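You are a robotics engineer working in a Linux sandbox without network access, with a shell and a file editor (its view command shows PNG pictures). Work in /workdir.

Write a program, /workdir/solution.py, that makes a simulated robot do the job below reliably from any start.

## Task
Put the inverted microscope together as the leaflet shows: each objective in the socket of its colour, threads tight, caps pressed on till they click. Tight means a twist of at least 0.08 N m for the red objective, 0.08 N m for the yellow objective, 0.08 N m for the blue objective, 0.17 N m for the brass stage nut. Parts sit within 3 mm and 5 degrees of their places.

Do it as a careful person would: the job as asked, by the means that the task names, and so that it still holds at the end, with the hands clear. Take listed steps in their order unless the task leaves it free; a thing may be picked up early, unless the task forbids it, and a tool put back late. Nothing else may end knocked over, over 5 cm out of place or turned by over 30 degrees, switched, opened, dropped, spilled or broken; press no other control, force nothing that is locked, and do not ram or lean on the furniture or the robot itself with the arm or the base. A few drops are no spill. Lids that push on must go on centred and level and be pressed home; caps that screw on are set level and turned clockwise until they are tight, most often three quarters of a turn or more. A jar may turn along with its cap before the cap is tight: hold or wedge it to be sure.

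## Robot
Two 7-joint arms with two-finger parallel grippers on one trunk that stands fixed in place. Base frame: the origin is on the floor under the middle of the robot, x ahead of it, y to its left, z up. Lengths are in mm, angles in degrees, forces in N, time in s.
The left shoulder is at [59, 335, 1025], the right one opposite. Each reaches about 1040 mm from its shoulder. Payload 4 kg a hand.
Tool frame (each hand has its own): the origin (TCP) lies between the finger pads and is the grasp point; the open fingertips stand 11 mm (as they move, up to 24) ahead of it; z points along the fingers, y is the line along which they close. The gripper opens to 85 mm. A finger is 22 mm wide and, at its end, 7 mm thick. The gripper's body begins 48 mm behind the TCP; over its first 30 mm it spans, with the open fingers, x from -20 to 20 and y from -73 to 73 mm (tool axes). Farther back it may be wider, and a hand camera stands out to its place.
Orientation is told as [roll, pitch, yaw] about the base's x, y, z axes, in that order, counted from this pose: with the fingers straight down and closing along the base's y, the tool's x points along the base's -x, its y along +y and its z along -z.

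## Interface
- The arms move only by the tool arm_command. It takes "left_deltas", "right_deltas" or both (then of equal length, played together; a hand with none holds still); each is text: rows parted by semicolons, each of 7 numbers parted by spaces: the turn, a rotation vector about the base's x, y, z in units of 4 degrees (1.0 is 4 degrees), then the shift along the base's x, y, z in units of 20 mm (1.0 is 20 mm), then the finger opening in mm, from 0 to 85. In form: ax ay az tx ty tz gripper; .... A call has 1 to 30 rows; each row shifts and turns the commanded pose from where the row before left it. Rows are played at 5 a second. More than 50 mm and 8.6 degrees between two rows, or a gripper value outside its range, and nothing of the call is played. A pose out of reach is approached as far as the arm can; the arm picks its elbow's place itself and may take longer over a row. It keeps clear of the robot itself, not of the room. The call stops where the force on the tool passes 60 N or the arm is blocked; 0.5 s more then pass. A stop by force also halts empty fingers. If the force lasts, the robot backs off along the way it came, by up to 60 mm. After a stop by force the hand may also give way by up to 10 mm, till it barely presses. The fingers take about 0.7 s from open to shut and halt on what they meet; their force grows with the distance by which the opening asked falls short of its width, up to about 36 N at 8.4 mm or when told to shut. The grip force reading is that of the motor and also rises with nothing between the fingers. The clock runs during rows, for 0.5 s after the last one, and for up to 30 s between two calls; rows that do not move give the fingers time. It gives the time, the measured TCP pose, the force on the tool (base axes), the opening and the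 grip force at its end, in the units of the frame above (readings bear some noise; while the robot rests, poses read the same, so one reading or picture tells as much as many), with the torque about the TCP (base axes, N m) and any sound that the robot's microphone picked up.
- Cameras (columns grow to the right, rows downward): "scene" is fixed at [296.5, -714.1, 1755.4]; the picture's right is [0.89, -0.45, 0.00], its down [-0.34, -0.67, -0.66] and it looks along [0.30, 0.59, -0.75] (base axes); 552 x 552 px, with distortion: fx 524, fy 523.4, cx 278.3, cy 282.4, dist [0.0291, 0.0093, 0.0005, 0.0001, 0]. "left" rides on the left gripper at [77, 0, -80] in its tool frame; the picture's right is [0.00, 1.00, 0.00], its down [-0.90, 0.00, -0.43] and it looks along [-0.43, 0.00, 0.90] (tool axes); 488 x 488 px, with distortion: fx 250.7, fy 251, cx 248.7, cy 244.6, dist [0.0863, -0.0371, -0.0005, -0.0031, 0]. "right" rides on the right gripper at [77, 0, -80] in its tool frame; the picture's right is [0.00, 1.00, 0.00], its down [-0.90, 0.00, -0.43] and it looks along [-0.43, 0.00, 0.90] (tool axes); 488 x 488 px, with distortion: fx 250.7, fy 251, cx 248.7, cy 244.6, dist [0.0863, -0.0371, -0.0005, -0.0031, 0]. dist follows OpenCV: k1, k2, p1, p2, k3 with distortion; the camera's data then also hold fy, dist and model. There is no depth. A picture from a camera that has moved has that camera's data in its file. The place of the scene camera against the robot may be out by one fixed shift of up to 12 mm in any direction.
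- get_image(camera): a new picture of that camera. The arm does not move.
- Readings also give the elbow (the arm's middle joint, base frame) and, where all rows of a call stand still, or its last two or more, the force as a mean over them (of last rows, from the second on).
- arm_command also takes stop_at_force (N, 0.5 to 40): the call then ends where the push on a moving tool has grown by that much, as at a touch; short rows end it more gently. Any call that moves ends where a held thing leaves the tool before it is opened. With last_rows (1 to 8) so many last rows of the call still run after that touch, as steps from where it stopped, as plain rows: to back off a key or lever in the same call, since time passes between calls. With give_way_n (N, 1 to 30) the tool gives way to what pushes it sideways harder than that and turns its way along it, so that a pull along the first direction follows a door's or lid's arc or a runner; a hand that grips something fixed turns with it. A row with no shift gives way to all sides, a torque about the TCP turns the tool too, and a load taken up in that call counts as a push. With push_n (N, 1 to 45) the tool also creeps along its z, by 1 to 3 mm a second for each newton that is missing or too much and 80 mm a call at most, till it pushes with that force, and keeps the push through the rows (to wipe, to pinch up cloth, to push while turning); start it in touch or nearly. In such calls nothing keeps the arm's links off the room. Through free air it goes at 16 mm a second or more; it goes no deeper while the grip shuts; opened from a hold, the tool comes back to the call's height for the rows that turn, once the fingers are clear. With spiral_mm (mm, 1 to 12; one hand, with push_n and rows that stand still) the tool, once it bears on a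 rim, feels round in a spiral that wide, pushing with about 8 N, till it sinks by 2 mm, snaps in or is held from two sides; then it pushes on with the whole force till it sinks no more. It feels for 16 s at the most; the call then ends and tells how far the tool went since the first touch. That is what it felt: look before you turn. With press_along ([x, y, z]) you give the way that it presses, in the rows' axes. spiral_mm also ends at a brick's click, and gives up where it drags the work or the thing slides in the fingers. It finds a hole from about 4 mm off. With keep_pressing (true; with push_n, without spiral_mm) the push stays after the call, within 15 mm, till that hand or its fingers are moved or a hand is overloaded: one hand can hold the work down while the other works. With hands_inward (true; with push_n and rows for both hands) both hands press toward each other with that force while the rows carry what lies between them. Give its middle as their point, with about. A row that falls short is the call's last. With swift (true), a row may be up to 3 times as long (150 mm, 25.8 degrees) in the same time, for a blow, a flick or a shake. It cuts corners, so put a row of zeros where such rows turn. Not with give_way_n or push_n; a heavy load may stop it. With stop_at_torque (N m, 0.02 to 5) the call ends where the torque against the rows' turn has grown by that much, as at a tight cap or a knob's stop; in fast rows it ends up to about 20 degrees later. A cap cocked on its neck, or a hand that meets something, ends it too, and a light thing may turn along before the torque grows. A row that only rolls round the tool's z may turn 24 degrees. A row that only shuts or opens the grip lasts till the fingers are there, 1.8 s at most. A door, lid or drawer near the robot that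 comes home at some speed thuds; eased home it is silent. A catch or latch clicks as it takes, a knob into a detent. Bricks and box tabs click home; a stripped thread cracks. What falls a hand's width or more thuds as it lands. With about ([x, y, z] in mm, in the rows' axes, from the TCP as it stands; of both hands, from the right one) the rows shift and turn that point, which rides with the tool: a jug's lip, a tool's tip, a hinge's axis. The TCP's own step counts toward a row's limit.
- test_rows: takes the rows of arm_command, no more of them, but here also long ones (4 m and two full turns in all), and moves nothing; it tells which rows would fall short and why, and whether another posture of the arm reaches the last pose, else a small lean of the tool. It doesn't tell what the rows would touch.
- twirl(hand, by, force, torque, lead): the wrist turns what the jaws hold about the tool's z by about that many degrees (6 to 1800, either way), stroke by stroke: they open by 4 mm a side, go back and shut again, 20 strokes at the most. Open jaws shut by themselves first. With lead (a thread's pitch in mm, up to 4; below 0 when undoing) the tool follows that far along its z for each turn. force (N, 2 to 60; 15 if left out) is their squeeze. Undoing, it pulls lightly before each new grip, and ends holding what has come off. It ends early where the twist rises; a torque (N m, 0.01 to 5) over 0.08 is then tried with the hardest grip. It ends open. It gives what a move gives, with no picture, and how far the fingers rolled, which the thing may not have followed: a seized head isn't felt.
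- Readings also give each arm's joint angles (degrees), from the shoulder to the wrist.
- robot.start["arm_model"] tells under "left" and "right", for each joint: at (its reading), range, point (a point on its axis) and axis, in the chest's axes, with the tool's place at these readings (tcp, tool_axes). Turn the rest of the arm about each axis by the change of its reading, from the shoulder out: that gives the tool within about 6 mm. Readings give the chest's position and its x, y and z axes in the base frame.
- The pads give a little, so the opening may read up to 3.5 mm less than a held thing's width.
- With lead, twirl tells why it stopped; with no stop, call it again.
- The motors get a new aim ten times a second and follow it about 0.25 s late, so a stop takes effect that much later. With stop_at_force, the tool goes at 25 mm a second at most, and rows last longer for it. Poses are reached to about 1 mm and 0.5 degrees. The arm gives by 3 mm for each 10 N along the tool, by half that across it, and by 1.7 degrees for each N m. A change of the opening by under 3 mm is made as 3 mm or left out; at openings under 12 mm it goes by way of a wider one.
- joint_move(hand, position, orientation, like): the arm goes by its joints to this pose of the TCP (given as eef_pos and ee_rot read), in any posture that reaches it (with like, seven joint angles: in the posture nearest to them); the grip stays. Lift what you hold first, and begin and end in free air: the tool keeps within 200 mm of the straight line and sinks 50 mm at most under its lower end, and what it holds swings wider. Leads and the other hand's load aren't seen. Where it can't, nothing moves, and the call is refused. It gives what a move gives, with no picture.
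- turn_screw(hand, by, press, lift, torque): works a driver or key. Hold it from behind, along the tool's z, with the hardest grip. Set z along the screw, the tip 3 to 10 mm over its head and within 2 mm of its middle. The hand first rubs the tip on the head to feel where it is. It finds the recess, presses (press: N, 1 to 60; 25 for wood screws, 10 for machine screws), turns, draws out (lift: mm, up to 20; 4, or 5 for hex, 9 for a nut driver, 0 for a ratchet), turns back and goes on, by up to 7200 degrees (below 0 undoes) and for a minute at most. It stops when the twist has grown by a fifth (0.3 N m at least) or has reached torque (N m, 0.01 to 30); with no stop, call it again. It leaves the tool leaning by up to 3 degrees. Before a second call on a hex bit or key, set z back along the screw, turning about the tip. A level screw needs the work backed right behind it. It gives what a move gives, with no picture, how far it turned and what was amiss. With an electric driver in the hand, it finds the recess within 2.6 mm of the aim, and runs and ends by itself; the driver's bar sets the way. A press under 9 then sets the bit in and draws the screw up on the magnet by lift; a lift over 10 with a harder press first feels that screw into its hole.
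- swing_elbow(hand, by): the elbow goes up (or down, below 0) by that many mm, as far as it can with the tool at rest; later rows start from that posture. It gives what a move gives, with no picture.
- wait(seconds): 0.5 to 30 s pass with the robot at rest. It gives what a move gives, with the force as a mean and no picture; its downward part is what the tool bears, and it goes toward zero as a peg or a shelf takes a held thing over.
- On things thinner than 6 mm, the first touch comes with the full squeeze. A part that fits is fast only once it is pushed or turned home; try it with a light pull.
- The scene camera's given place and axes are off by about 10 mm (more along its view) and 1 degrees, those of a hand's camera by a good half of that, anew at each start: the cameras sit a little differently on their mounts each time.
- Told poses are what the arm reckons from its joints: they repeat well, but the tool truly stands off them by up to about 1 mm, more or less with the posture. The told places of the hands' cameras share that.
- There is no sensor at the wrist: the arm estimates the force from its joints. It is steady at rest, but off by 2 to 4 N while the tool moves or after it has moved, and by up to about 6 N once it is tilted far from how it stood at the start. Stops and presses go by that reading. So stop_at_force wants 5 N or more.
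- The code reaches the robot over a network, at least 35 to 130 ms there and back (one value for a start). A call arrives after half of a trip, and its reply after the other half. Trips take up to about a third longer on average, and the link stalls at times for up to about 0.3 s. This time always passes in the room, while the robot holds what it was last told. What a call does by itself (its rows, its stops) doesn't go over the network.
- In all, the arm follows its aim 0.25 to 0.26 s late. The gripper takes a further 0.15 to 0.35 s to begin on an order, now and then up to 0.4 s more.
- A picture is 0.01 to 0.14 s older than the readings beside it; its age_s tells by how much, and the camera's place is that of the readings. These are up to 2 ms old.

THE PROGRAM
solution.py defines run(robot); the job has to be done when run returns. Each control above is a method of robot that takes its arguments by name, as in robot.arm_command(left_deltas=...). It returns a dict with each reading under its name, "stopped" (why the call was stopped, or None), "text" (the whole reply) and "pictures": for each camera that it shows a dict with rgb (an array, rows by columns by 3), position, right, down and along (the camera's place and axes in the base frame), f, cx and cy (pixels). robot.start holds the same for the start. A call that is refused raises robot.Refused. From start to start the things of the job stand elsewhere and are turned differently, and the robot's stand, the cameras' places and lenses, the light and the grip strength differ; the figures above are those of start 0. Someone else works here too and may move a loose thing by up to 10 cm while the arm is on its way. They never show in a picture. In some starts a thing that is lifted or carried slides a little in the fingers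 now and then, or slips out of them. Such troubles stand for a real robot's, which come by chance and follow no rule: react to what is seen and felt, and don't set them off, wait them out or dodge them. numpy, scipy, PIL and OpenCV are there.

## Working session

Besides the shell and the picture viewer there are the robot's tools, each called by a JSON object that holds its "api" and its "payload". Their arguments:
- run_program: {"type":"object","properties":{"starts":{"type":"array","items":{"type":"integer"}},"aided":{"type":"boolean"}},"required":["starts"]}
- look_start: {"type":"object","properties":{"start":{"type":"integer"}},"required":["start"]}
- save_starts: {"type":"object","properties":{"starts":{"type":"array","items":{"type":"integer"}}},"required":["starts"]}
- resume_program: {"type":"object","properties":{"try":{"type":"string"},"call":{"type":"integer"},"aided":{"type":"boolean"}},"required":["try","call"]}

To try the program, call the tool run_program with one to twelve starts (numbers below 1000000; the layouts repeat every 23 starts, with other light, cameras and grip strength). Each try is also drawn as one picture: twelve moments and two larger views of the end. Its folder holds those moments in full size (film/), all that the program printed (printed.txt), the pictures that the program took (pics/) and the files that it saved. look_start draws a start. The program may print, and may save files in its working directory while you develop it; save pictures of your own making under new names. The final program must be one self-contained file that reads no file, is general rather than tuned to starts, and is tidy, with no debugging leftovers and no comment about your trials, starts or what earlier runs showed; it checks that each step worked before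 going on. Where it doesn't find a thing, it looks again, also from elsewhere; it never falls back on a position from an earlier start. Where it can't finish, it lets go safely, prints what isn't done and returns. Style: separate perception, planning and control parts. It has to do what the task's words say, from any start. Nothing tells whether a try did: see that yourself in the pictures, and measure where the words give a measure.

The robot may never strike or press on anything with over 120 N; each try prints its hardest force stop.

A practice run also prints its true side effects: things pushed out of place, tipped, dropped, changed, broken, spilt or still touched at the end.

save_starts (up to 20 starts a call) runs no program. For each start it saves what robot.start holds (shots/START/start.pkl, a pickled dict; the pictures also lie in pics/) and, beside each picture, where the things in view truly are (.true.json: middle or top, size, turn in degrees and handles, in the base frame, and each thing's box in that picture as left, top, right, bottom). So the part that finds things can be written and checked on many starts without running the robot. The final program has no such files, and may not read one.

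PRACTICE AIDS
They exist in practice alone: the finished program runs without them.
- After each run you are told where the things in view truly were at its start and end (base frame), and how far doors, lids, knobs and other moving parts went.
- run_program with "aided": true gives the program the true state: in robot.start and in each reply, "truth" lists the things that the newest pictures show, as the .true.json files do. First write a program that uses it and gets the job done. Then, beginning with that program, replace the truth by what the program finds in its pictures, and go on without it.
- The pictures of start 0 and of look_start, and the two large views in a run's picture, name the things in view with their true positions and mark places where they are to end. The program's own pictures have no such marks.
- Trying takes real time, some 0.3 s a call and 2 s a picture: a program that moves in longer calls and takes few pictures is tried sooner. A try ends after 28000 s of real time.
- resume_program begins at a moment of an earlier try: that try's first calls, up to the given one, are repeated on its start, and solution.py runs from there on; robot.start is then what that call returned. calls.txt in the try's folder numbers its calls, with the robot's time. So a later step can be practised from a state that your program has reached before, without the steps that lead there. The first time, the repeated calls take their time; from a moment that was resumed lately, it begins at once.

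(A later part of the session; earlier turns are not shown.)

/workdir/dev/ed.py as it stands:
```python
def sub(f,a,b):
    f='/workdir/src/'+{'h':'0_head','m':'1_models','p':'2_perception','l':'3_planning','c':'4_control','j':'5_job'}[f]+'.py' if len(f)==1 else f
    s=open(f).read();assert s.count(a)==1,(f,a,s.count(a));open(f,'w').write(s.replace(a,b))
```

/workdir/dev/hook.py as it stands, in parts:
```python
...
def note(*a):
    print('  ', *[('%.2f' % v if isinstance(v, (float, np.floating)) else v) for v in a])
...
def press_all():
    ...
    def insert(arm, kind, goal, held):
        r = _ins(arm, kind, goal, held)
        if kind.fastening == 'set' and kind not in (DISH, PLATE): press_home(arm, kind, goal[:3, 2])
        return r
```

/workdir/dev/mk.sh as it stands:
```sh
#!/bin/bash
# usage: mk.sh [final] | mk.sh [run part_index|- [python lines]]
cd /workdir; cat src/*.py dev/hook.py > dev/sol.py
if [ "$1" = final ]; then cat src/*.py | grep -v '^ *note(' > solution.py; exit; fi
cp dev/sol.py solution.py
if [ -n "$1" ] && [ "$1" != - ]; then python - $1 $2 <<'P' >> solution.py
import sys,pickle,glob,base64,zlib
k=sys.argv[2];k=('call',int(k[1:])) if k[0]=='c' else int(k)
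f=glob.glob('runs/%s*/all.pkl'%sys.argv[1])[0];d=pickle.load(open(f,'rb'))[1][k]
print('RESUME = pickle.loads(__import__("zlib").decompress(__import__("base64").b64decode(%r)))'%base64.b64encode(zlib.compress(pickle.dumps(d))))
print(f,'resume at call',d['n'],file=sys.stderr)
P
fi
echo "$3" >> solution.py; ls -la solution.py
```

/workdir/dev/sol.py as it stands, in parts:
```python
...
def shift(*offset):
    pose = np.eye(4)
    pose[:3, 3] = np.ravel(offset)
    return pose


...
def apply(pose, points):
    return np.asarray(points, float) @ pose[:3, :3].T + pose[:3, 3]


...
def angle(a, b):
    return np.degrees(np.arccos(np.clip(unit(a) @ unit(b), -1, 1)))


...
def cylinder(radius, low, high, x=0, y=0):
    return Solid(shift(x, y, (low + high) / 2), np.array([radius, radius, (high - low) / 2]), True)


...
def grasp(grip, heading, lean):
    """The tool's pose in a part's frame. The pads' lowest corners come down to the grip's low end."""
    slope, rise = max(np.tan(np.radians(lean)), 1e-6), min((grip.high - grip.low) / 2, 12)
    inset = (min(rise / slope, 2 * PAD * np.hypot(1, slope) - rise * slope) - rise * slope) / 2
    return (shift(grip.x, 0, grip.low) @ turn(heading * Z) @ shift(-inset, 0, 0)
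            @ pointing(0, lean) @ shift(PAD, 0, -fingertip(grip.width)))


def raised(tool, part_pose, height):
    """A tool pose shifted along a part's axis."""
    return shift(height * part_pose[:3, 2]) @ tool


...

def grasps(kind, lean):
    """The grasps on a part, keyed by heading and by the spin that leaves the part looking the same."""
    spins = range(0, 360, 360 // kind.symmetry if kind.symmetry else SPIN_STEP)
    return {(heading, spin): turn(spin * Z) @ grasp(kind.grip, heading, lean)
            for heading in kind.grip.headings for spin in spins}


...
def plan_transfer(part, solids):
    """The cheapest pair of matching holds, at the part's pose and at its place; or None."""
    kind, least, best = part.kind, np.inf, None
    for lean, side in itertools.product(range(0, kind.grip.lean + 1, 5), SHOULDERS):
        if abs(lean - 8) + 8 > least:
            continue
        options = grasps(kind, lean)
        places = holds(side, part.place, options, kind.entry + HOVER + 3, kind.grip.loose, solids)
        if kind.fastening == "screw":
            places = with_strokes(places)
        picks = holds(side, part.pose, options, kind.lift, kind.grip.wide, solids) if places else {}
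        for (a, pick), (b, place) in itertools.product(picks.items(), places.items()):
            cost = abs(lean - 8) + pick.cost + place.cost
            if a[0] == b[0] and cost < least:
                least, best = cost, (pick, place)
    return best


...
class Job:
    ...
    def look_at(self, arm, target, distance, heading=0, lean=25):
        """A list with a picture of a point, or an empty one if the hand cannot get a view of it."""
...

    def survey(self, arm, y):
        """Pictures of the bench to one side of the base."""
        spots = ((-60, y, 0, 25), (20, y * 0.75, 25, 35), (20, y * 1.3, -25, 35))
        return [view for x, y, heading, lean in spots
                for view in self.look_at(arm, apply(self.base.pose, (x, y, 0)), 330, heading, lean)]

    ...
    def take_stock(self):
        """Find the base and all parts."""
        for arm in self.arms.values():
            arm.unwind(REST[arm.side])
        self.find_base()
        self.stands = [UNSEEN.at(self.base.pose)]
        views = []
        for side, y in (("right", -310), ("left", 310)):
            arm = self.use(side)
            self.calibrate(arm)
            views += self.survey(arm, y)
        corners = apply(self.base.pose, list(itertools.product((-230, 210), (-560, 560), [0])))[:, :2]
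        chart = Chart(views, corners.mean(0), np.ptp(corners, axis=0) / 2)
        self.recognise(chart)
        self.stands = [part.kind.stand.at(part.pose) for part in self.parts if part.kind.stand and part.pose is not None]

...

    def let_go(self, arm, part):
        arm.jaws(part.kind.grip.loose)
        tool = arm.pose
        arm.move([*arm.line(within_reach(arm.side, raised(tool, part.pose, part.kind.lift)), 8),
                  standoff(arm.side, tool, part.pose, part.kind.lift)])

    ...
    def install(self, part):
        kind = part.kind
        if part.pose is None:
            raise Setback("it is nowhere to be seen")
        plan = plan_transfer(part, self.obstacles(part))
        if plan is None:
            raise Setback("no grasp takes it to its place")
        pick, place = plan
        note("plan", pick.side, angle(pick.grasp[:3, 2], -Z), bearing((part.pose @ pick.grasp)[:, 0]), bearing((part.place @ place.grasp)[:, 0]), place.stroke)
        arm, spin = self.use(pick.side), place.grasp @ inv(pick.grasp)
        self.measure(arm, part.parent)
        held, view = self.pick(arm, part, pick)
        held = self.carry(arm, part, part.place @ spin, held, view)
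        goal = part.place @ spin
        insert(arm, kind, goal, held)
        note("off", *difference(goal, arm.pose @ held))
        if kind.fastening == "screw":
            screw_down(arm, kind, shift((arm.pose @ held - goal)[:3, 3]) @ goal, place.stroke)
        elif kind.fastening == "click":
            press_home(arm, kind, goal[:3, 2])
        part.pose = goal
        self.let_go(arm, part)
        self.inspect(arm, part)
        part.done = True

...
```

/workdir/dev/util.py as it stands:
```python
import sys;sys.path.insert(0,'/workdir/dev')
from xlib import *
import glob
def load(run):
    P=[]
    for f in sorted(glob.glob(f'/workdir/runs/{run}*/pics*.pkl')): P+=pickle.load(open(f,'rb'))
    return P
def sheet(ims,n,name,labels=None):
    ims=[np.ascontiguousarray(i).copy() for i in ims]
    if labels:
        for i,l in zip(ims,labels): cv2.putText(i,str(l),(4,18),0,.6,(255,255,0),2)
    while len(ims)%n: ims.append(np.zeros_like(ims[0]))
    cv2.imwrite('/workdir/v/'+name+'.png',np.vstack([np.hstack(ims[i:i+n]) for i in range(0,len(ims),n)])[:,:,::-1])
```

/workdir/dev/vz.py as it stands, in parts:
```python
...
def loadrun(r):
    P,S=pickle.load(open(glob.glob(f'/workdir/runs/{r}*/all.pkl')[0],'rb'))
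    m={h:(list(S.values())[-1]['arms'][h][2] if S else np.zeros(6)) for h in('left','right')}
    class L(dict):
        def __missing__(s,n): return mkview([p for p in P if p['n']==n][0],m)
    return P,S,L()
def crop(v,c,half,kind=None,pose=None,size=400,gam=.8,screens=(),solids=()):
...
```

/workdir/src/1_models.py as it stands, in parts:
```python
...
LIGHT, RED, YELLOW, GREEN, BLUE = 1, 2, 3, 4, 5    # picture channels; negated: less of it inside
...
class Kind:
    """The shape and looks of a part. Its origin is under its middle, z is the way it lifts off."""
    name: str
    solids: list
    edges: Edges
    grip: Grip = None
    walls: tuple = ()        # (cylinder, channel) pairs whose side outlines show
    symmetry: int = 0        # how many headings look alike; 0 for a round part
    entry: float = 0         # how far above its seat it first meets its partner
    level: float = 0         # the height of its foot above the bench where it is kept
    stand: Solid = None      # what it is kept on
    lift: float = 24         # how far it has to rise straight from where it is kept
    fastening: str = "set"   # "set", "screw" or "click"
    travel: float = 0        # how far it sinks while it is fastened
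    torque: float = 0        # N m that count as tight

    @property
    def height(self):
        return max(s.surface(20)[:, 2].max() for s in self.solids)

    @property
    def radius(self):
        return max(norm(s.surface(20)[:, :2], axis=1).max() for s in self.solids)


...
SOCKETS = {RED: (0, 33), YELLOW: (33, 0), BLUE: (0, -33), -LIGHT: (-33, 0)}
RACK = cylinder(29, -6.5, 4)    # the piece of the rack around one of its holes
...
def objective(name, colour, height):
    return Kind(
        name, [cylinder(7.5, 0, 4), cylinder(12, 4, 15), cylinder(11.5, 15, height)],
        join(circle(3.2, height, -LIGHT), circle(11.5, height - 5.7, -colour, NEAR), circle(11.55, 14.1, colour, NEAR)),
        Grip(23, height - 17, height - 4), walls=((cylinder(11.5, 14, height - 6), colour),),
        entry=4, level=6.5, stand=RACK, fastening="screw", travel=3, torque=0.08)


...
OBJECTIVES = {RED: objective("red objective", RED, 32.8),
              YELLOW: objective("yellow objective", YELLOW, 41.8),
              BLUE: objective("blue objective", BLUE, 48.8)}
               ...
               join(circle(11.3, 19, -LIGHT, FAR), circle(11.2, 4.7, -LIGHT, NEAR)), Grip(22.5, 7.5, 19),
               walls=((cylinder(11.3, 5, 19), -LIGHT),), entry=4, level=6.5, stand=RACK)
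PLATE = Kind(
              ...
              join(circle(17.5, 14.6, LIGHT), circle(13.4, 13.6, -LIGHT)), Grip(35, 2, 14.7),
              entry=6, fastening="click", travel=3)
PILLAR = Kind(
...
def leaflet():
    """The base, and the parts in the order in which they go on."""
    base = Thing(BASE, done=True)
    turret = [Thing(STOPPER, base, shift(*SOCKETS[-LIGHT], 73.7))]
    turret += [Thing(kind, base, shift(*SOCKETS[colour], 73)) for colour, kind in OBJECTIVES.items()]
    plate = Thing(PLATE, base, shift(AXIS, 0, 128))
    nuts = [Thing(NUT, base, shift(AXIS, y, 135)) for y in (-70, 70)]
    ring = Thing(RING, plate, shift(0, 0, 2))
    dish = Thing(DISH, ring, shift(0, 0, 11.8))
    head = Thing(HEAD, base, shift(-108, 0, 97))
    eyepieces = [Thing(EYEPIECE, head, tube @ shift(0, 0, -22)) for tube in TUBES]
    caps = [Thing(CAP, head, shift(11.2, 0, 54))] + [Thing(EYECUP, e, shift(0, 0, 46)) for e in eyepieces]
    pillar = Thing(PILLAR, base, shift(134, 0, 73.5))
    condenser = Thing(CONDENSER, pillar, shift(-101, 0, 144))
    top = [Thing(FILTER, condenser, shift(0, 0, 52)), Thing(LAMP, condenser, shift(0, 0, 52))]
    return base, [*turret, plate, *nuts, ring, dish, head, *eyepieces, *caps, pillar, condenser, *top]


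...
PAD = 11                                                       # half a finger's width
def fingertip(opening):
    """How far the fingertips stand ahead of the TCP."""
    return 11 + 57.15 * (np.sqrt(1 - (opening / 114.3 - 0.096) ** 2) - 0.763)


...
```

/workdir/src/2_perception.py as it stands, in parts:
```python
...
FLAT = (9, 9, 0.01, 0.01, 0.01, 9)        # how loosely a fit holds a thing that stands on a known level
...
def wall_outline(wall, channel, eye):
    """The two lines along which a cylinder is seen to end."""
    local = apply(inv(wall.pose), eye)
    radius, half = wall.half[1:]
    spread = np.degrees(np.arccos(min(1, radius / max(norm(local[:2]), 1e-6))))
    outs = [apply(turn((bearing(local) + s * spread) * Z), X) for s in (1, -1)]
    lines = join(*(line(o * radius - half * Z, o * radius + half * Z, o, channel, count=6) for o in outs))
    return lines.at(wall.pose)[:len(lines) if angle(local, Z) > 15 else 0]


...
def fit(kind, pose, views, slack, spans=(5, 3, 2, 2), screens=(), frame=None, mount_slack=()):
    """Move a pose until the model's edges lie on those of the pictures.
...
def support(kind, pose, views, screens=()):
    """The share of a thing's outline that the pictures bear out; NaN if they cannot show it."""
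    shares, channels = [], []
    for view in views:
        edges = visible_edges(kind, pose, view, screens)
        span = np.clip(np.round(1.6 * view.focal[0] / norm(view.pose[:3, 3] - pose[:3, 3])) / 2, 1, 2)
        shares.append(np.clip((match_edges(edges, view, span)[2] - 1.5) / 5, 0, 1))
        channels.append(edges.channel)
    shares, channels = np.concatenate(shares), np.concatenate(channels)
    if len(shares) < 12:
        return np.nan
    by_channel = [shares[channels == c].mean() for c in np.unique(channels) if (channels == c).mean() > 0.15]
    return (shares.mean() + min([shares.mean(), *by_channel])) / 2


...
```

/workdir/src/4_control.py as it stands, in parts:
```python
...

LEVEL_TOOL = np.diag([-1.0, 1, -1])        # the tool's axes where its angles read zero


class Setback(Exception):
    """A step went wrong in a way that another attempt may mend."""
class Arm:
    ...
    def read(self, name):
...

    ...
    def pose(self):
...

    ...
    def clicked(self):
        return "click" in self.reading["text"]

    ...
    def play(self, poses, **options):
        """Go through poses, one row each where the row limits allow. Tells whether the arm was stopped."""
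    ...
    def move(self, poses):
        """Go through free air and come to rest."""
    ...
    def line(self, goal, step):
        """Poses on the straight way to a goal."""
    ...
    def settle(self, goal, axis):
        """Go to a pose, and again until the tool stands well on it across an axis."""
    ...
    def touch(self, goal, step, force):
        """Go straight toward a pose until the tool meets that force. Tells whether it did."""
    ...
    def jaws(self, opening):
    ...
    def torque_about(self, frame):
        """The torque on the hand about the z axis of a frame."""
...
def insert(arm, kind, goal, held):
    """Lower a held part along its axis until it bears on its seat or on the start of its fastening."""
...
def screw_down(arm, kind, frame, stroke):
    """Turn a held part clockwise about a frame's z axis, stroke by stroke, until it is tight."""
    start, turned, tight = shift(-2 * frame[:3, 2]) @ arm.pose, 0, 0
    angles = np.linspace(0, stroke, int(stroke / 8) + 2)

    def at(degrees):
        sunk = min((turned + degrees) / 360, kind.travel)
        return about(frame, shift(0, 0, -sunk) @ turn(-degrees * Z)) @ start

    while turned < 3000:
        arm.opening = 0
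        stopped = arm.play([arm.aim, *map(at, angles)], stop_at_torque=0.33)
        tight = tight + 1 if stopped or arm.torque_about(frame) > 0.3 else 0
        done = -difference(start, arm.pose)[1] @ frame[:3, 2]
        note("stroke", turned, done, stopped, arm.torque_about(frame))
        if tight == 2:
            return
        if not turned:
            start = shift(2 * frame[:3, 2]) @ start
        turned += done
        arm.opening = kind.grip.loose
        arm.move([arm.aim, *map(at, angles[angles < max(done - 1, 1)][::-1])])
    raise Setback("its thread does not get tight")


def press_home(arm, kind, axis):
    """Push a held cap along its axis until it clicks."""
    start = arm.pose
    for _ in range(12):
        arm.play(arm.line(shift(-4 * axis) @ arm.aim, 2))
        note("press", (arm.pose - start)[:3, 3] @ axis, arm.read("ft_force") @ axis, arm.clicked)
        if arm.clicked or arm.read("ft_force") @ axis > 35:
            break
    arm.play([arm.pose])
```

{"api": "run_program", "payload": {"starts": [1], "aided": true}}

```text
start 1: the program ran to its end; ended at 265 s after 112 calls; force stops 0; side effects: none; picture: runs/010_start1/film.png
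truly, at the start (base frame, mm): stage plate middle [641.0, 333.0, 925.0], turned -83.0 degrees; blue dish ring middle [716.0, 532.0, 908.0], turned -118.0 degrees; pink culture dish middle [777.0, 430.0, 906.0], turned -116.0 degrees; binocular head middle [541.0, -64.0, 941.0], turned -71.0 degrees; eyepiece middle [587.0, -219.0, 926.0], turned -67.0 degrees; eyepiece middle [651.0, -292.0, 926.0], turned -88.0 degrees; lamp pillar middle [795.0, -86.0, 994.0], turned -59.0 degrees; condenser middle [670.0, -207.0, 928.0], turned -92.0 degrees; green filter middle [589.0, -276.0, 906.0], turned -92.0 degrees; red objective middle [505.0, 323.0, 923.0], turned -86.0 degrees; yellow objective middle [509.0, 273.0, 927.0], turned -86.0 degrees; blue objective middle [501.0, 373.0, 931.0], turned -86.0 degrees; black socket stopper middle [512.0, 224.0, 916.0], turned -86.0 degrees; brass stage nut middle [526.0, 535.0, 908.0], turned -106.0 degrees; brass stage nut middle [485.0, 490.0, 908.0], turned -87.0 degrees; grey eyecup middle [535.0, -277.0, 908.0], turned -105.0 degrees
truly, at the end (base frame, mm): stage plate middle [641.0, 333.0, 925.0], turned -83.0 degrees; blue dish ring middle [716.0, 532.0, 908.0], turned -118.0 degrees; pink culture dish middle [777.0, 430.0, 906.0], turned -116.0 degrees; binocular head middle [541.0, -64.0, 941.0], turned -71.0 degrees; eyepiece middle [587.0, -219.0, 926.0], turned -67.0 degrees; eyepiece middle [651.0, -292.0, 926.0], turned -88.0 degrees; lamp pillar middle [795.0, -86.0, 994.0], turned -59.0 degrees; condenser middle [670.0, -207.0, 928.0], turned -92.0 degrees; green filter middle [589.0, -276.0, 906.0], turned -92.0 degrees; red objective middle [651.0, 127.0, 989.0], turned 58.0 degrees; yellow objective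 middle [508.0, 273.0, 927.0], turned -86.0 degrees; blue objective middle [501.0, 373.0, 931.0], turned -86.0 degrees; black socket stopper middle [618.0, 94.0, 982.0], turned -85.0 degrees; brass stage nut middle [526.0, 535.0, 908.0], turned -106.0 degrees; brass stage nut middle [485.0, 490.0, 908.0], turned -87.0 degrees; grey eyecup middle [535.0, -277.0, 908.0], turned -105.0 degrees
64 -0.75 -0.29] [-0.1  -0.3  -0.01] 0.89
   in hand 1.42 [-0.11  0.01  0.11] [-0.    0.01 -0.  ] [ 0.69 -0.    0.29] [0.   0.12 0.  ] 0.53
   parent nudged [ 0.41 -0.21 -0.  ] [0.   0.   0.01]
   insert 0.22
   press -0.10 4.80 False
   press -0.20 10.30 False
   press -0.30 15.20 False
     ! 59 {'heard': 'snap'}
   press -1.40 19.10 False
   press -1.40 23.90 False
   press -2.20 28.10 False
   press -5.30 29.10 False
   press -5.30 35.00 False
   press -5.40 40.10 False
   off [ 2.    0.08 -5.06] [-0.32 -1.5   0.11]
   inspect 0.60 [ 0.72 -2.44 -0.  ] [-0.  0. -0.]
   TRUTH [618.0, 94.0, 982.0] [973.0, 992.0] tilt 0 yaw -85.0 mine [619.54  91.44 983.21] 973.7
== 1 red objective call 68 t 135.0 real 131
   plan left 10.00 -50.00 90.64 110
   close look 0.72 [504.99 322.58 906.5 ] 0.01
   width 22.40 23
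   held [-0.37  0.36 -0.23] [ 0.05 -0.1  -0.3 ] 0.91
   in hand 0.20 [ 0.1   0.01 -0.13] [ 0.   -0.07  0.  ] [-0.15  0.07 -0.09] [ 0.   -0.32  0.  ] 1.00
   parent nudged [ 0.19  0.15 -0.  ] [-0.  0.  0.]
   insert -1.11
   off [0.05 0.65 1.89] [-0.    0.1  -0.22]
   stroke 0 110.20 False 0.00
   stroke 110.20 110.45 False 0.07
   stroke 220.65 110.32 False 0.03
   stroke 330.97 110.12 False -0.04
   stroke 441.09 110.22 False 0.07
   stroke 551.31 109.93 False -0.07
   stroke 661.24 110.38 False 0.01
   stroke 771.62 110.30 False -0.04
   stroke 881.92 109.93 False -0.07
   stroke 991.86 109.93 False 0.20
     ! 105 {'stopped in row 5 (left hand)': 'the torque grew by the amount asked; the commanded pose is now the measured one'}
   stroke 1101.79 5.60 True -0.16
     ! 107 {'stopped in row 5 (left hand)': 'the torque grew by the amount asked; the commanded pose is now the measured one'}
   stroke 1107.39 12.02 True -0.11
   inspect 0.56 [ 0.11  0.26 -0.  ] [-0.    0.    0.01]
   TRUTH [651.0, 127.0, 989.0] [973.0, 1005.0] tilt 0 yaw 58.0 mine [651.34 127.88 989.41] 973.0
== 2 yellow objective call 110 t 258.4 real 235
   plan left 10.00 0.00 0.64 80
   close look 0.31 [499.36 372.61 906.5 ] 0.00
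lution.py", line 1189, in run
    Job(robot).assemble()
  File "solution.py", line 1184, in assemble
    self.install(part)
  File "solution.py", line 1244, in install
    _install(job, part)
  File "solution.py", line 1167, in install
    held, view = self.pick(arm, part, pick)
  File "solution.py", line 1110, in pick
    raise Setback("it is no longer where it was")
<run_path>.Setback: it is no longer where it was

END t 265.0 real 243 cpu 50 calls 112 pics 28
```

```bash
cd /workdir && grep found runs/010*/printed.txt | tail -8; sed -n '/^10[3-8] /p' runs/010*/log.txt | cut -c1-200; cd dev; cat > t6.py <<'E'
from vz import *
P,S,V=loadrun('010');N=[p['n'] for p in P];print(N)
vs=[V[n] for n in (17,19,21,36,38,40)];ims=[]
for k,c in((OBJECTIVES[RED],(505,323)),(OBJECTIVES[YELLOW],(509,273)),(OBJECTIVES[BLUE],(501,373))):
    p=fit(k,shift(*c,906.5),vs,FLAT);print(p[:3,3],[round(float(support(k,p,[v])),2) for v in vs])
    ims+=[crop(V[n],apply(p,(0,0,k.height*.7)),35,k,p,320) for n in(36,38,40,N[-1])]
sheet(ims,4,'a')
E
python t6.py
```

```text
   found grey eyecup 0.97 [ 534.76 -276.14  900.  ] -0.01
   found lamp pillar 0.96 [841.28 -58.2  904.  ] 30.69
   found brass stage nut 0.96 [525.78 535.43 900.  ] -0.01
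   found grey eyecup 0.95 [ 561.5  -375.69  900.  ] -0.01
   found binocular head 0.93 [554.97 -59.25 900.  ] 18.78
   found stage plate 0.92 [641.88 332.52 914.2 ] 7.11
   found lamp house 0.80 [ 730.34 -292.21  900.  ] -0.03
   found red objective 0.65 [504.84 323.63 906.5 ] 0.00
103 245.6 l 16 {'stop_at_torque': 0.33} [648.4,128.3,1013.3] [0.1,10.1,160.2] F [-1.3,-2.8,-0.2] T [0.03,-0.24,0.19] w 22.4 29.2 q [19,37,0,60,0,72,1] 
104 249.8 l 16  [650.8,125.4,1014.0] [-0.2,10.1,-89.7] F [0.2,-0.1,-1.0] T [0.09,-0.01,0.02] w 31.7 0.0 q [30,53,26,31,-10,101,-105] 
105 251.6 l 16 {'stop_at_torque': 0.33} [650.7,125.7,1013.9] [-0.1,10.2,-95.5] F [-0.2,-1.3,-0.2] T [0.17,-0.17,-0.16] w 22.9 28.7 q [30,51,25,34,-9,98,-99] {'stopped': 'stopped in row 5 (left hand): 
106 253.1 l 3  [650.6,125.3,1013.2] [-0.1,10.1,-89.7] F [0.5,0.3,-0.7] T [-0.01,0.07,0.01] w 31.7 0.0 q [30,52,26,31,-10,100,-105] 
107 255.5 l 16 {'stop_at_torque': 0.33} [650.4,125.8,1013.2] [0.0,10.2,-101.9] F [0.0,-0.8,-0.2] T [0.17,-0.06,-0.11] w 22.9 28.6 q [31,50,24,37,-8,95,-93] {'stopped': 'stopped in row 5 (left hand): t
108 256.7 l 1  [650.4,125.7,1013.2] [0.0,10.2,-101.6] F [-0.4,-1.6,0.8] T [0.19,-0.08,-0.02] w 31.7 0.0 q [31,50,24,37,-8,95,-93] 
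[3, 5, 7, 9, 11, 13, 15, 17, 19, 21, 24, 26, 28, 30, 32, 34, 36, 38, 40, 42, 46, 50, 68, 70, 74, 78, 110, 112]
[504.86 323.62 906.5 ] [nan, nan, nan, 0.64, 1.0, nan]
[508.61 273.2  906.5 ] [nan, nan, nan, 0.82, 0.71, 0.86]
[501.17 373.49 906.5 ] [nan, nan, nan, 0.97, 1.0, nan]
```

View /workdir/v/a.png

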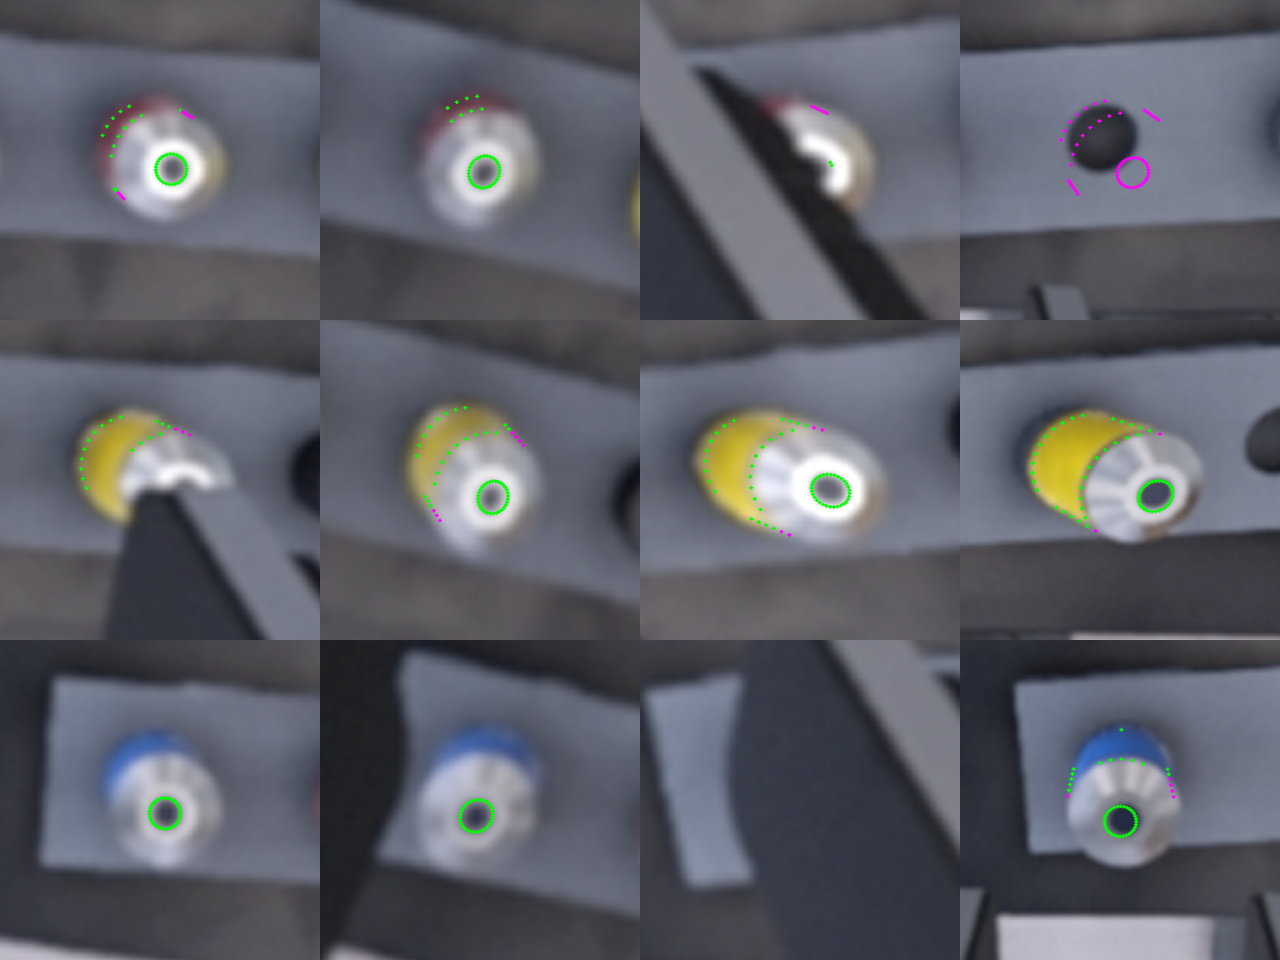

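```bash
cd /workdir
python - <<'E'
import sys;sys.path.insert(0,'dev')
from ed import sub
sub('p','angle(local, Z) > 15','angle(local, Z) > 25')
sub('m','cylinder(11.5, 14, height - 6)','cylinder(11.5, 14, height - 10)')
sub('p','channels.append(edges.channel)','channels.append(abs(edges.channel))')
sub('p','if (channels == c).mean() > 0.15]','if (channels == c).sum() > 8]')
sub('j','''        spots = ((-60, y, 0, 25), (20, y * 0.75, 25, 35), (20, y * 1.3, -25, 35))
        return [view for x, y, heading, lean in spots
                for view in self.look_at(arm, apply(self.base.pose, (x, y, 0)), 330, heading, lean)]''','''        spots = ((50, 240 * way, 60 * way), (-70, 310 * way, 0), (50, 380 * way, -60 * way))
        return [view for x, y, heading in spots
                for view in self.look_at(arm, apply(self.base.pose, (x, y, 0)), 340, heading, 20)]''')
sub('j','def survey(self, arm, y):\n        """Pictures of the bench to one side of the base."""','def survey(self, arm, way):\n        """Pictures of the bench to the left (way 1) or right (-1) of the base."""')
sub('j','for side, y in (("right", -310), ("left", 310)):','for side, way in (("right", -1), ("left", 1)):')
sub('j','self.survey(arm, y)','self.survey(arm, way)')
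sub('m','*SOCKETS[-LIGHT], 73.7','*SOCKETS[-LIGHT], 72.5')
sub('m','*SOCKETS[colour], 73)','*SOCKETS[colour], 72.5)')
sub('m','entry=4, level=6.5, stand=RACK)','entry=4, level=6.5, stand=RACK,\n               fastening="click", travel=1.3)')
sub('m','''    torque: float = 0 ''','''    rim: float = 0           # the opening at which the fingertips bear on its top
    torque: float = 0 ''')
sub('m','entry=6, fastening="click", travel=3)','entry=6, fastening="click", travel=3, rim=24)')
sub('l','range(0, kind.grip.lean + 1, 5)','range(5, kind.grip.lean + 1, 5)')
sub('c','''        return "click" in self.reading["text"]''','''        return any(sound in str(self.reading.get("heard")) for sound in ("snap", "click"))''')
sub('c','stop_at_torque=0.33','stop_at_torque=0.36')
sub('c','arm.torque_about(frame) > 0.3 else','arm.torque_about(frame) > 0.18 else')
s=open('src/4_control.py').read()
s=s[:s.index('def press_home')]+'''def press(arm, axis, limit):
    """Push against an axis, harder and harder up to a force, until there is a click. Tells whether there was."""
    start, clicked = arm.pose, False
    for _ in range(8):
        missing = limit - arm.read("ft_force") @ axis
        if clicked or missing < 3 or (start - arm.pose)[:3, 3] @ axis > 8:
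            break
        arm.play(arm.line(shift(-min(missing, 10) / STIFFNESS * axis) @ arm.aim, 2.5))
        clicked = arm.clicked
        note("press", (arm.pose - start)[:3, 3] @ axis, arm.read("ft_force") @ axis, clicked)
    arm.play(arm.line(arm.pose, 10))
    return clicked


'''
s=s.replace('''where its angles read zero
''','''where its angles read zero
STIFFNESS = 1.25                           # N for each mm that the aim lies beyond a rigid thing
''')
open('src/4_control.py','w').write(s)
sub('j','''        elif kind.fastening == "click":
            press_home(arm, kind, goal[:3, 2])
        part.pose = goal
''','''        part.pose = goal
        if kind.fastening == "click" and not arm.clicked:
            self.click(arm, part, place)
''')
sub('j','''    def let_go(self''','''    def click(self, arm, part, hold):
        """Press a held cap home: in the grip as far as that holds, then with the fingertips on its top."""
        kind, axis = part.kind, part.pose[:3, 2]
        if press(arm, axis, 0.7 * arm.read("finger_force")):
            return
        arm.jaws(kind.grip.loose)
        tool = part.pose @ on_top(kind, hold)
        arm.move(arm.line(raised(arm.pose, part.pose, kind.height - kind.grip.low + 8), 8))
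        arm.jaws(kind.rim)
        arm.settle(raised(tool, part.pose, kind.travel + 5), axis)
        arm.touch(raised(tool, part.pose, -10), 2.5, 6)
        clicked = arm.clicked or press(arm, axis, 54)
        arm.move(arm.line(raised(tool, part.pose, 8), 8))
        if not clicked:
            raise Setback("it did not click")

    def let_go(self''')
sub('l','''def grasps(kind, lean):''','''def on_top(kind, hold):
    """The tool's pose in a part's frame with the axes of a hold, and the fingertips' edge on the top's middle."""
    axes = shift(-hold.grasp[:3, 3]) @ hold.grasp
    return shift(0, 0, kind.height) @ axes @ shift(PAD, 0, -fingertip(kind.rim))


def grasps(kind, lean):''')
sub('dev/hook.py','press_home(arm, kind, goal[:3, 2])','press(arm, goal[:3, 2], 22)')
E
dev/mk.sh - - "press_all()"
```

```text
-rw-r--r-- 1 agent agent 62578 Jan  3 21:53 solution.py
```

{"api": "run_program", "payload": {"starts": [1,2], "aided": true}}

```text
start 1: the program ran to its end; ended at 889 s after 305 calls; force stops 0; side effects: none; picture: runs/011_start1/film.png
truly, at the start (base frame, mm): stage plate middle [641.0, 333.0, 925.0], turned -83.0 degrees; blue dish ring middle [716.0, 532.0, 908.0], turned -118.0 degrees; pink culture dish middle [777.0, 430.0, 906.0], turned -116.0 degrees; binocular head middle [541.0, -64.0, 941.0], turned -71.0 degrees; eyepiece middle [587.0, -219.0, 926.0], turned -67.0 degrees; eyepiece middle [651.0, -292.0, 926.0], turned -88.0 degrees; lamp pillar middle [795.0, -86.0, 994.0], turned -59.0 degrees; condenser middle [670.0, -207.0, 928.0], turned -92.0 degrees; green filter middle [589.0, -276.0, 906.0], turned -92.0 degrees; red objective middle [505.0, 323.0, 923.0], turned -86.0 degrees; yellow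 objective middle [509.0, 273.0, 927.0], turned -86.0 degrees; blue objective middle [501.0, 373.0, 931.0], turned -86.0 degrees; black socket stopper middle [512.0, 224.0, 916.0], turned -86.0 degrees; brass stage nut middle [526.0, 535.0, 908.0], turned -106.0 degrees; brass stage nut middle [485.0, 490.0, 908.0], turned -87.0 degrees; grey eyecup middle [535.0, -277.0, 908.0], turned -105.0 degrees
truly, at the end (base frame, mm): stage plate middle [683.0, 96.0, 1039.0], turned -89.0 degrees; blue dish ring middle [716.0, 532.0, 908.0], turned -118.0 degrees; pink culture dish middle [777.0, 430.0, 906.0], turned -116.0 degrees; binocular head middle [541.0, -64.0, 941.0], turned -71.0 degrees; eyepiece middle [587.0, -219.0, 926.0], turned -67.0 degrees; eyepiece middle [651.0, -292.0, 926.0], turned -88.0 degrees; lamp pillar middle [795.0, -86.0, 994.0], turned -59.0 degrees; condenser middle [670.0, -207.0, 928.0], turned -92.0 degrees; green filter middle [589.0, -276.0, 906.0], turned -92.0 degrees; red objective middle [651.0, 127.0, 989.0], turned 61.0 degrees; yellow objective middle [684.0, 95.0, 993.0], turned -70.0 degrees; brass stage nut middle [685.0, 25.0, 1044.0], turned -118.0 degrees; brass stage nut middle [485.0, 490.0, 908.0], turned -87.0 degrees; grey eyecup middle [535.0, -277.0, 908.0], turned -105.0 degrees; grey eyecup middle [562.0, -376.0, 908.0], turned -60.0 degrees; red port cap middle [569.0, -162.0, 907.0], turned -88.0 degrees
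 [[1.0, 0.0, 0.0], [0.0, 1.0, 0.0], [0.0, 0.0, 1.0]]
stopped in row 2 (left hand): it sank and bears again, or is held from two sides; the commanded pose is now the measured one
   off [ 1.03 -0.12  6.76] [ 0.08  0.34 -0.28]
   stroke 0 90.17 False -0.16
   stroke 90.17 90.17 False -0.11
   stroke 180.34 90.43 False -0.16
   stroke 270.77 90.37 False -0.09
   stroke 361.14 90.43 False -0.16
     ! 242 {'stopped in row 1 (left hand)': 'the torque grew by the amount asked; the commanded pose is now the measured one'}
   stroke 451.57 -0.06 True 0.02
   stroke 451.51 90.17 False -0.14
   stroke 541.67 90.33 False -0.17
   stroke 632.01 90.43 False -0.14
   stroke 722.44 90.23 False -0.26
   stroke 812.67 90.43 False -0.19
   stroke 903.11 90.50 False -0.14
   stroke 993.61 90.23 False -0.03
   stroke 1083.84 90.03 False -0.03
   stroke 1173.88 90.27 False -0.13
   stroke 1264.14 90.37 False -0.13
   stroke 1354.51 90.40 False -0.13
   stroke 1444.91 90.43 False -0.07
   stroke 1535.34 90.37 False -0.08
   stroke 1625.71 90.33 False -0.19
   stroke 1716.04 90.10 False -0.12
   stroke 1806.14 90.57 False -0.16
   stroke 1896.71 90.20 False -0.07
   stroke 1986.91 90.13 False -0.13
   stroke 2077.04 89.70 False 0.00
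     ! 282 {'stopped in row 4 (left hand)': 'the torque grew by the amount asked; the commanded pose is now the measured one'}
   stroke 2166.74 1.53 True 0.13
   stroke 2168.28 89.60 False 0.03
   stroke 2257.88 89.97 False 0.05
   stroke 2347.85 89.77 False 0.02
   stroke 2437.62 89.77 False 0.06
   stroke 2527.39 90.13 False -0.01
     ! 294 {'stopped in row 11 (left hand)': 'the torque grew by the amount asked; the commanded pose is now the measured one'}
   stroke 2617.52 61.30 True -0.35
   stroke 2678.82 89.47 False -0.03
     ! 298 {'stopped in row 5 (left hand)': 'the torque grew by the amount asked; the commanded pose is now the measured one'}
   stroke 2768.29 4.47 True 0.00
   stroke 2772.75 89.84 False -0.19
   stroke 2862.59 90.23 False -0.10
   stroke 2952.82 90.17 False -0.11
ble()
  File "solution.py", line 1212, in assemble
    self.install(part)
  File "solution.py", line 1272, in install
    _install(job, part)
  File "solution.py", line 1201, in install
    screw_down(arm, kind, shift((arm.pose @ held - goal)[:3, 3]) @ goal, place.stroke)
  File "solution.py", line 975, in screw_down
    raise Setback("its thread does not get tight")
<run_path>.Setback: its thread does not get tight

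END t 889.4 real 809 cpu 56 calls 305 pics 42

start 2: the program ran to its end; ended at 75 s after 40 calls; force stops 0; side effects: none; picture: runs/011_start2/film.png
truly, at the start (base frame, mm): stage plate middle [574.0, 444.0, 925.0], turned -82.0 degrees; blue dish ring middle [603.0, 638.0, 908.0], turned -88.0 degrees; pink culture dish middle [709.0, 521.0, 906.0], turned -100.0 degrees; binocular head middle [549.0, -11.0, 941.0], turned -72.0 degrees; eyepiece middle [653.0, -101.0, 926.0], turned -98.0 degrees; eyepiece middle [619.0, -161.0, 926.0], turned -79.0 degrees; lamp pillar middle [733.0, 44.0, 994.0], turned -84.0 degrees; condenser middle [740.0, -66.0, 928.0], turned -86.0 degrees; green filter middle [642.0, -227.0, 906.0], turned -107.0 degrees; red objective middle [474.0, 427.0, 923.0], turned -79.0 degrees; yellow objective middle [483.0, 378.0, 927.0], turned -79.0 degrees; blue objective middle [464.0, 476.0, 931.0], turned -79.0 degrees; black socket stopper middle [492.0, 329.0, 916.0], turned -79.0 degrees; brass stage nut middle [475.0, 630.0, 908.0], turned -67.0 degrees; brass stage nut middle [514.0, 594.0, 908.0], turned -81.0 degrees; grey eyecup middle [554.0, -164.0, 908.0], turned -88.0 degrees
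truly, at the end (base frame, mm): stage plate middle [574.0, 444.0, 925.0], turned -82.0 degrees; blue dish ring middle [603.0, 638.0, 908.0], turned -88.0 degrees; pink culture dish middle [709.0, 521.0, 906.0], turned -100.0 degrees; binocular head middle [549.0, -11.0, 941.0], turned -72.0 degrees; eyepiece middle [653.0, -101.0, 926.0], turned -98.0 degrees; eyepiece middle [619.0, -161.0, 926.0], turned -79.0 degrees; lamp pillar middle [733.0, 44.0, 994.0], turned -84.0 degrees; condenser middle [740.0, -66.0, 928.0], turned -86.0 degrees; green filter middle [642.0, -227.0, 906.0], turned -107.0 degrees; red objective middle [474.0, 427.0, 923.0], turned -79.0 degrees; yellow objective middle [483.0, 378.0, 927.0], turned -79.0 degrees; blue objective middle [464.0, 476.0, 931.0], turned -79.0 degrees; black socket stopper middle [492.0, 329.0, 916.0], turned -79.0 degrees; brass stage nut middle [475.0, 630.0, 908.0], turned -67.0 degrees; brass stage nut middle [514.0, 594.0, 908.0], turned -81.0 degrees; grey eyecup middle [554.0, -164.0, 908.0], turned -88.0 degrees
   spot 0.98 [650.1  211.57 901.23] 12.00
   spot 1.00 [640.14 211.11 898.46] 10.88
   spot 1.00 [638.95 205.71 896.61] 10.73
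   spot 1.00 [636.76 205.92 895.27] 10.64
   spot 1.00 [631.82 207.14 894.02] 10.69
   spot 1.00 [630.09 212.56 894.45] 10.60
   spot 1.00 [635.64 206.28 893.91] 10.60
   spot 0.99 [632.8  208.27 896.8 ] 10.79
   spot 1.00 [633.34 209.89 896.78] 10.91
   spot 1.00 [635.38 211.31 897.74] 10.88
   spot 0.99 [635.09 212.09 898.03] 10.77
   spot 1.00 [637.43 210.31 898.07] 10.78
   spot 1.00 [633.32 212.07 896.41] 10.78
   found blue objective 1.00 [464.95 476.31 906.5 ] 0.01
   found brass stage nut 1.00 [475.55 630.27 900.  ] -0.00
   found brass stage nut 1.00 [515.01 593.52 900.  ] 0.00
   found blue dish ring 1.00 [603.89 637.99 900.  ] 0.01
   found eyepiece 1.00 [ 618.33 -161.58  900.  ] 0.01
   found eyepiece 1.00 [ 653.23 -101.41  900.  ] 0.01
   found grey eyecup 1.00 [ 686.43 -284.63  900.  ] -0.00
   found condenser 1.00 [740.66 -66.99 900.  ] 0.00
   found green filter 1.00 [ 641.47 -226.8   900.  ] -0.02
   found stage plate 1.00 [574.64 444.27 914.2 ] 7.97
   found grey eyecup 0.99 [ 553.47 -163.33  900.  ] -0.00
   found red objective 0.99 [474.11 427.24 906.5 ] 0.01
   found yellow objective 0.98 [482.99 377.76 906.5 ] 0.00
   found lamp house 0.98 [ 748.21 -156.31  900.  ] -0.06
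   found pink culture dish 0.96 [709.74 520.87 900.  ] -0.00
   found red cap 0.94 [590.31 -97.02 900.  ] 0.03
   found lamp pillar 0.94 [787.87  50.2  904.  ] 8.23
   found binocular head 0.90 [563.12  -6.64 900.  ] 16.95
   found black socket stopper 0.75 [784.98 645.31 906.5 ] 0.00
mounts [array([ 1.84, -2.08, -3.59, -0.38,  0.05, -0.19]), array([-1.08, -2.66, -5.94, -0.19, -0.51, -0.25])] [633.4  209.55 900.06] 11.025877249995158
== 0 black socket stopper call 40 t 74.5 real 93
call last):
  File "solution.py", line 1285, in run
    try: _run(spy)
  File "solution.py", line 1217, in run
    Job(robot).assemble()
  File "solution.py", line 1212, in assemble
    self.install(part)
  File "solution.py", line 1272, in install
    _install(job, part)
  File "solution.py", line 1190, in install
    raise Setback("no grasp takes it to its place")
<run_path>.Setback: no grasp takes it to its place

END t 74.5 real 97 cpu 49 calls 40 pics 19
```

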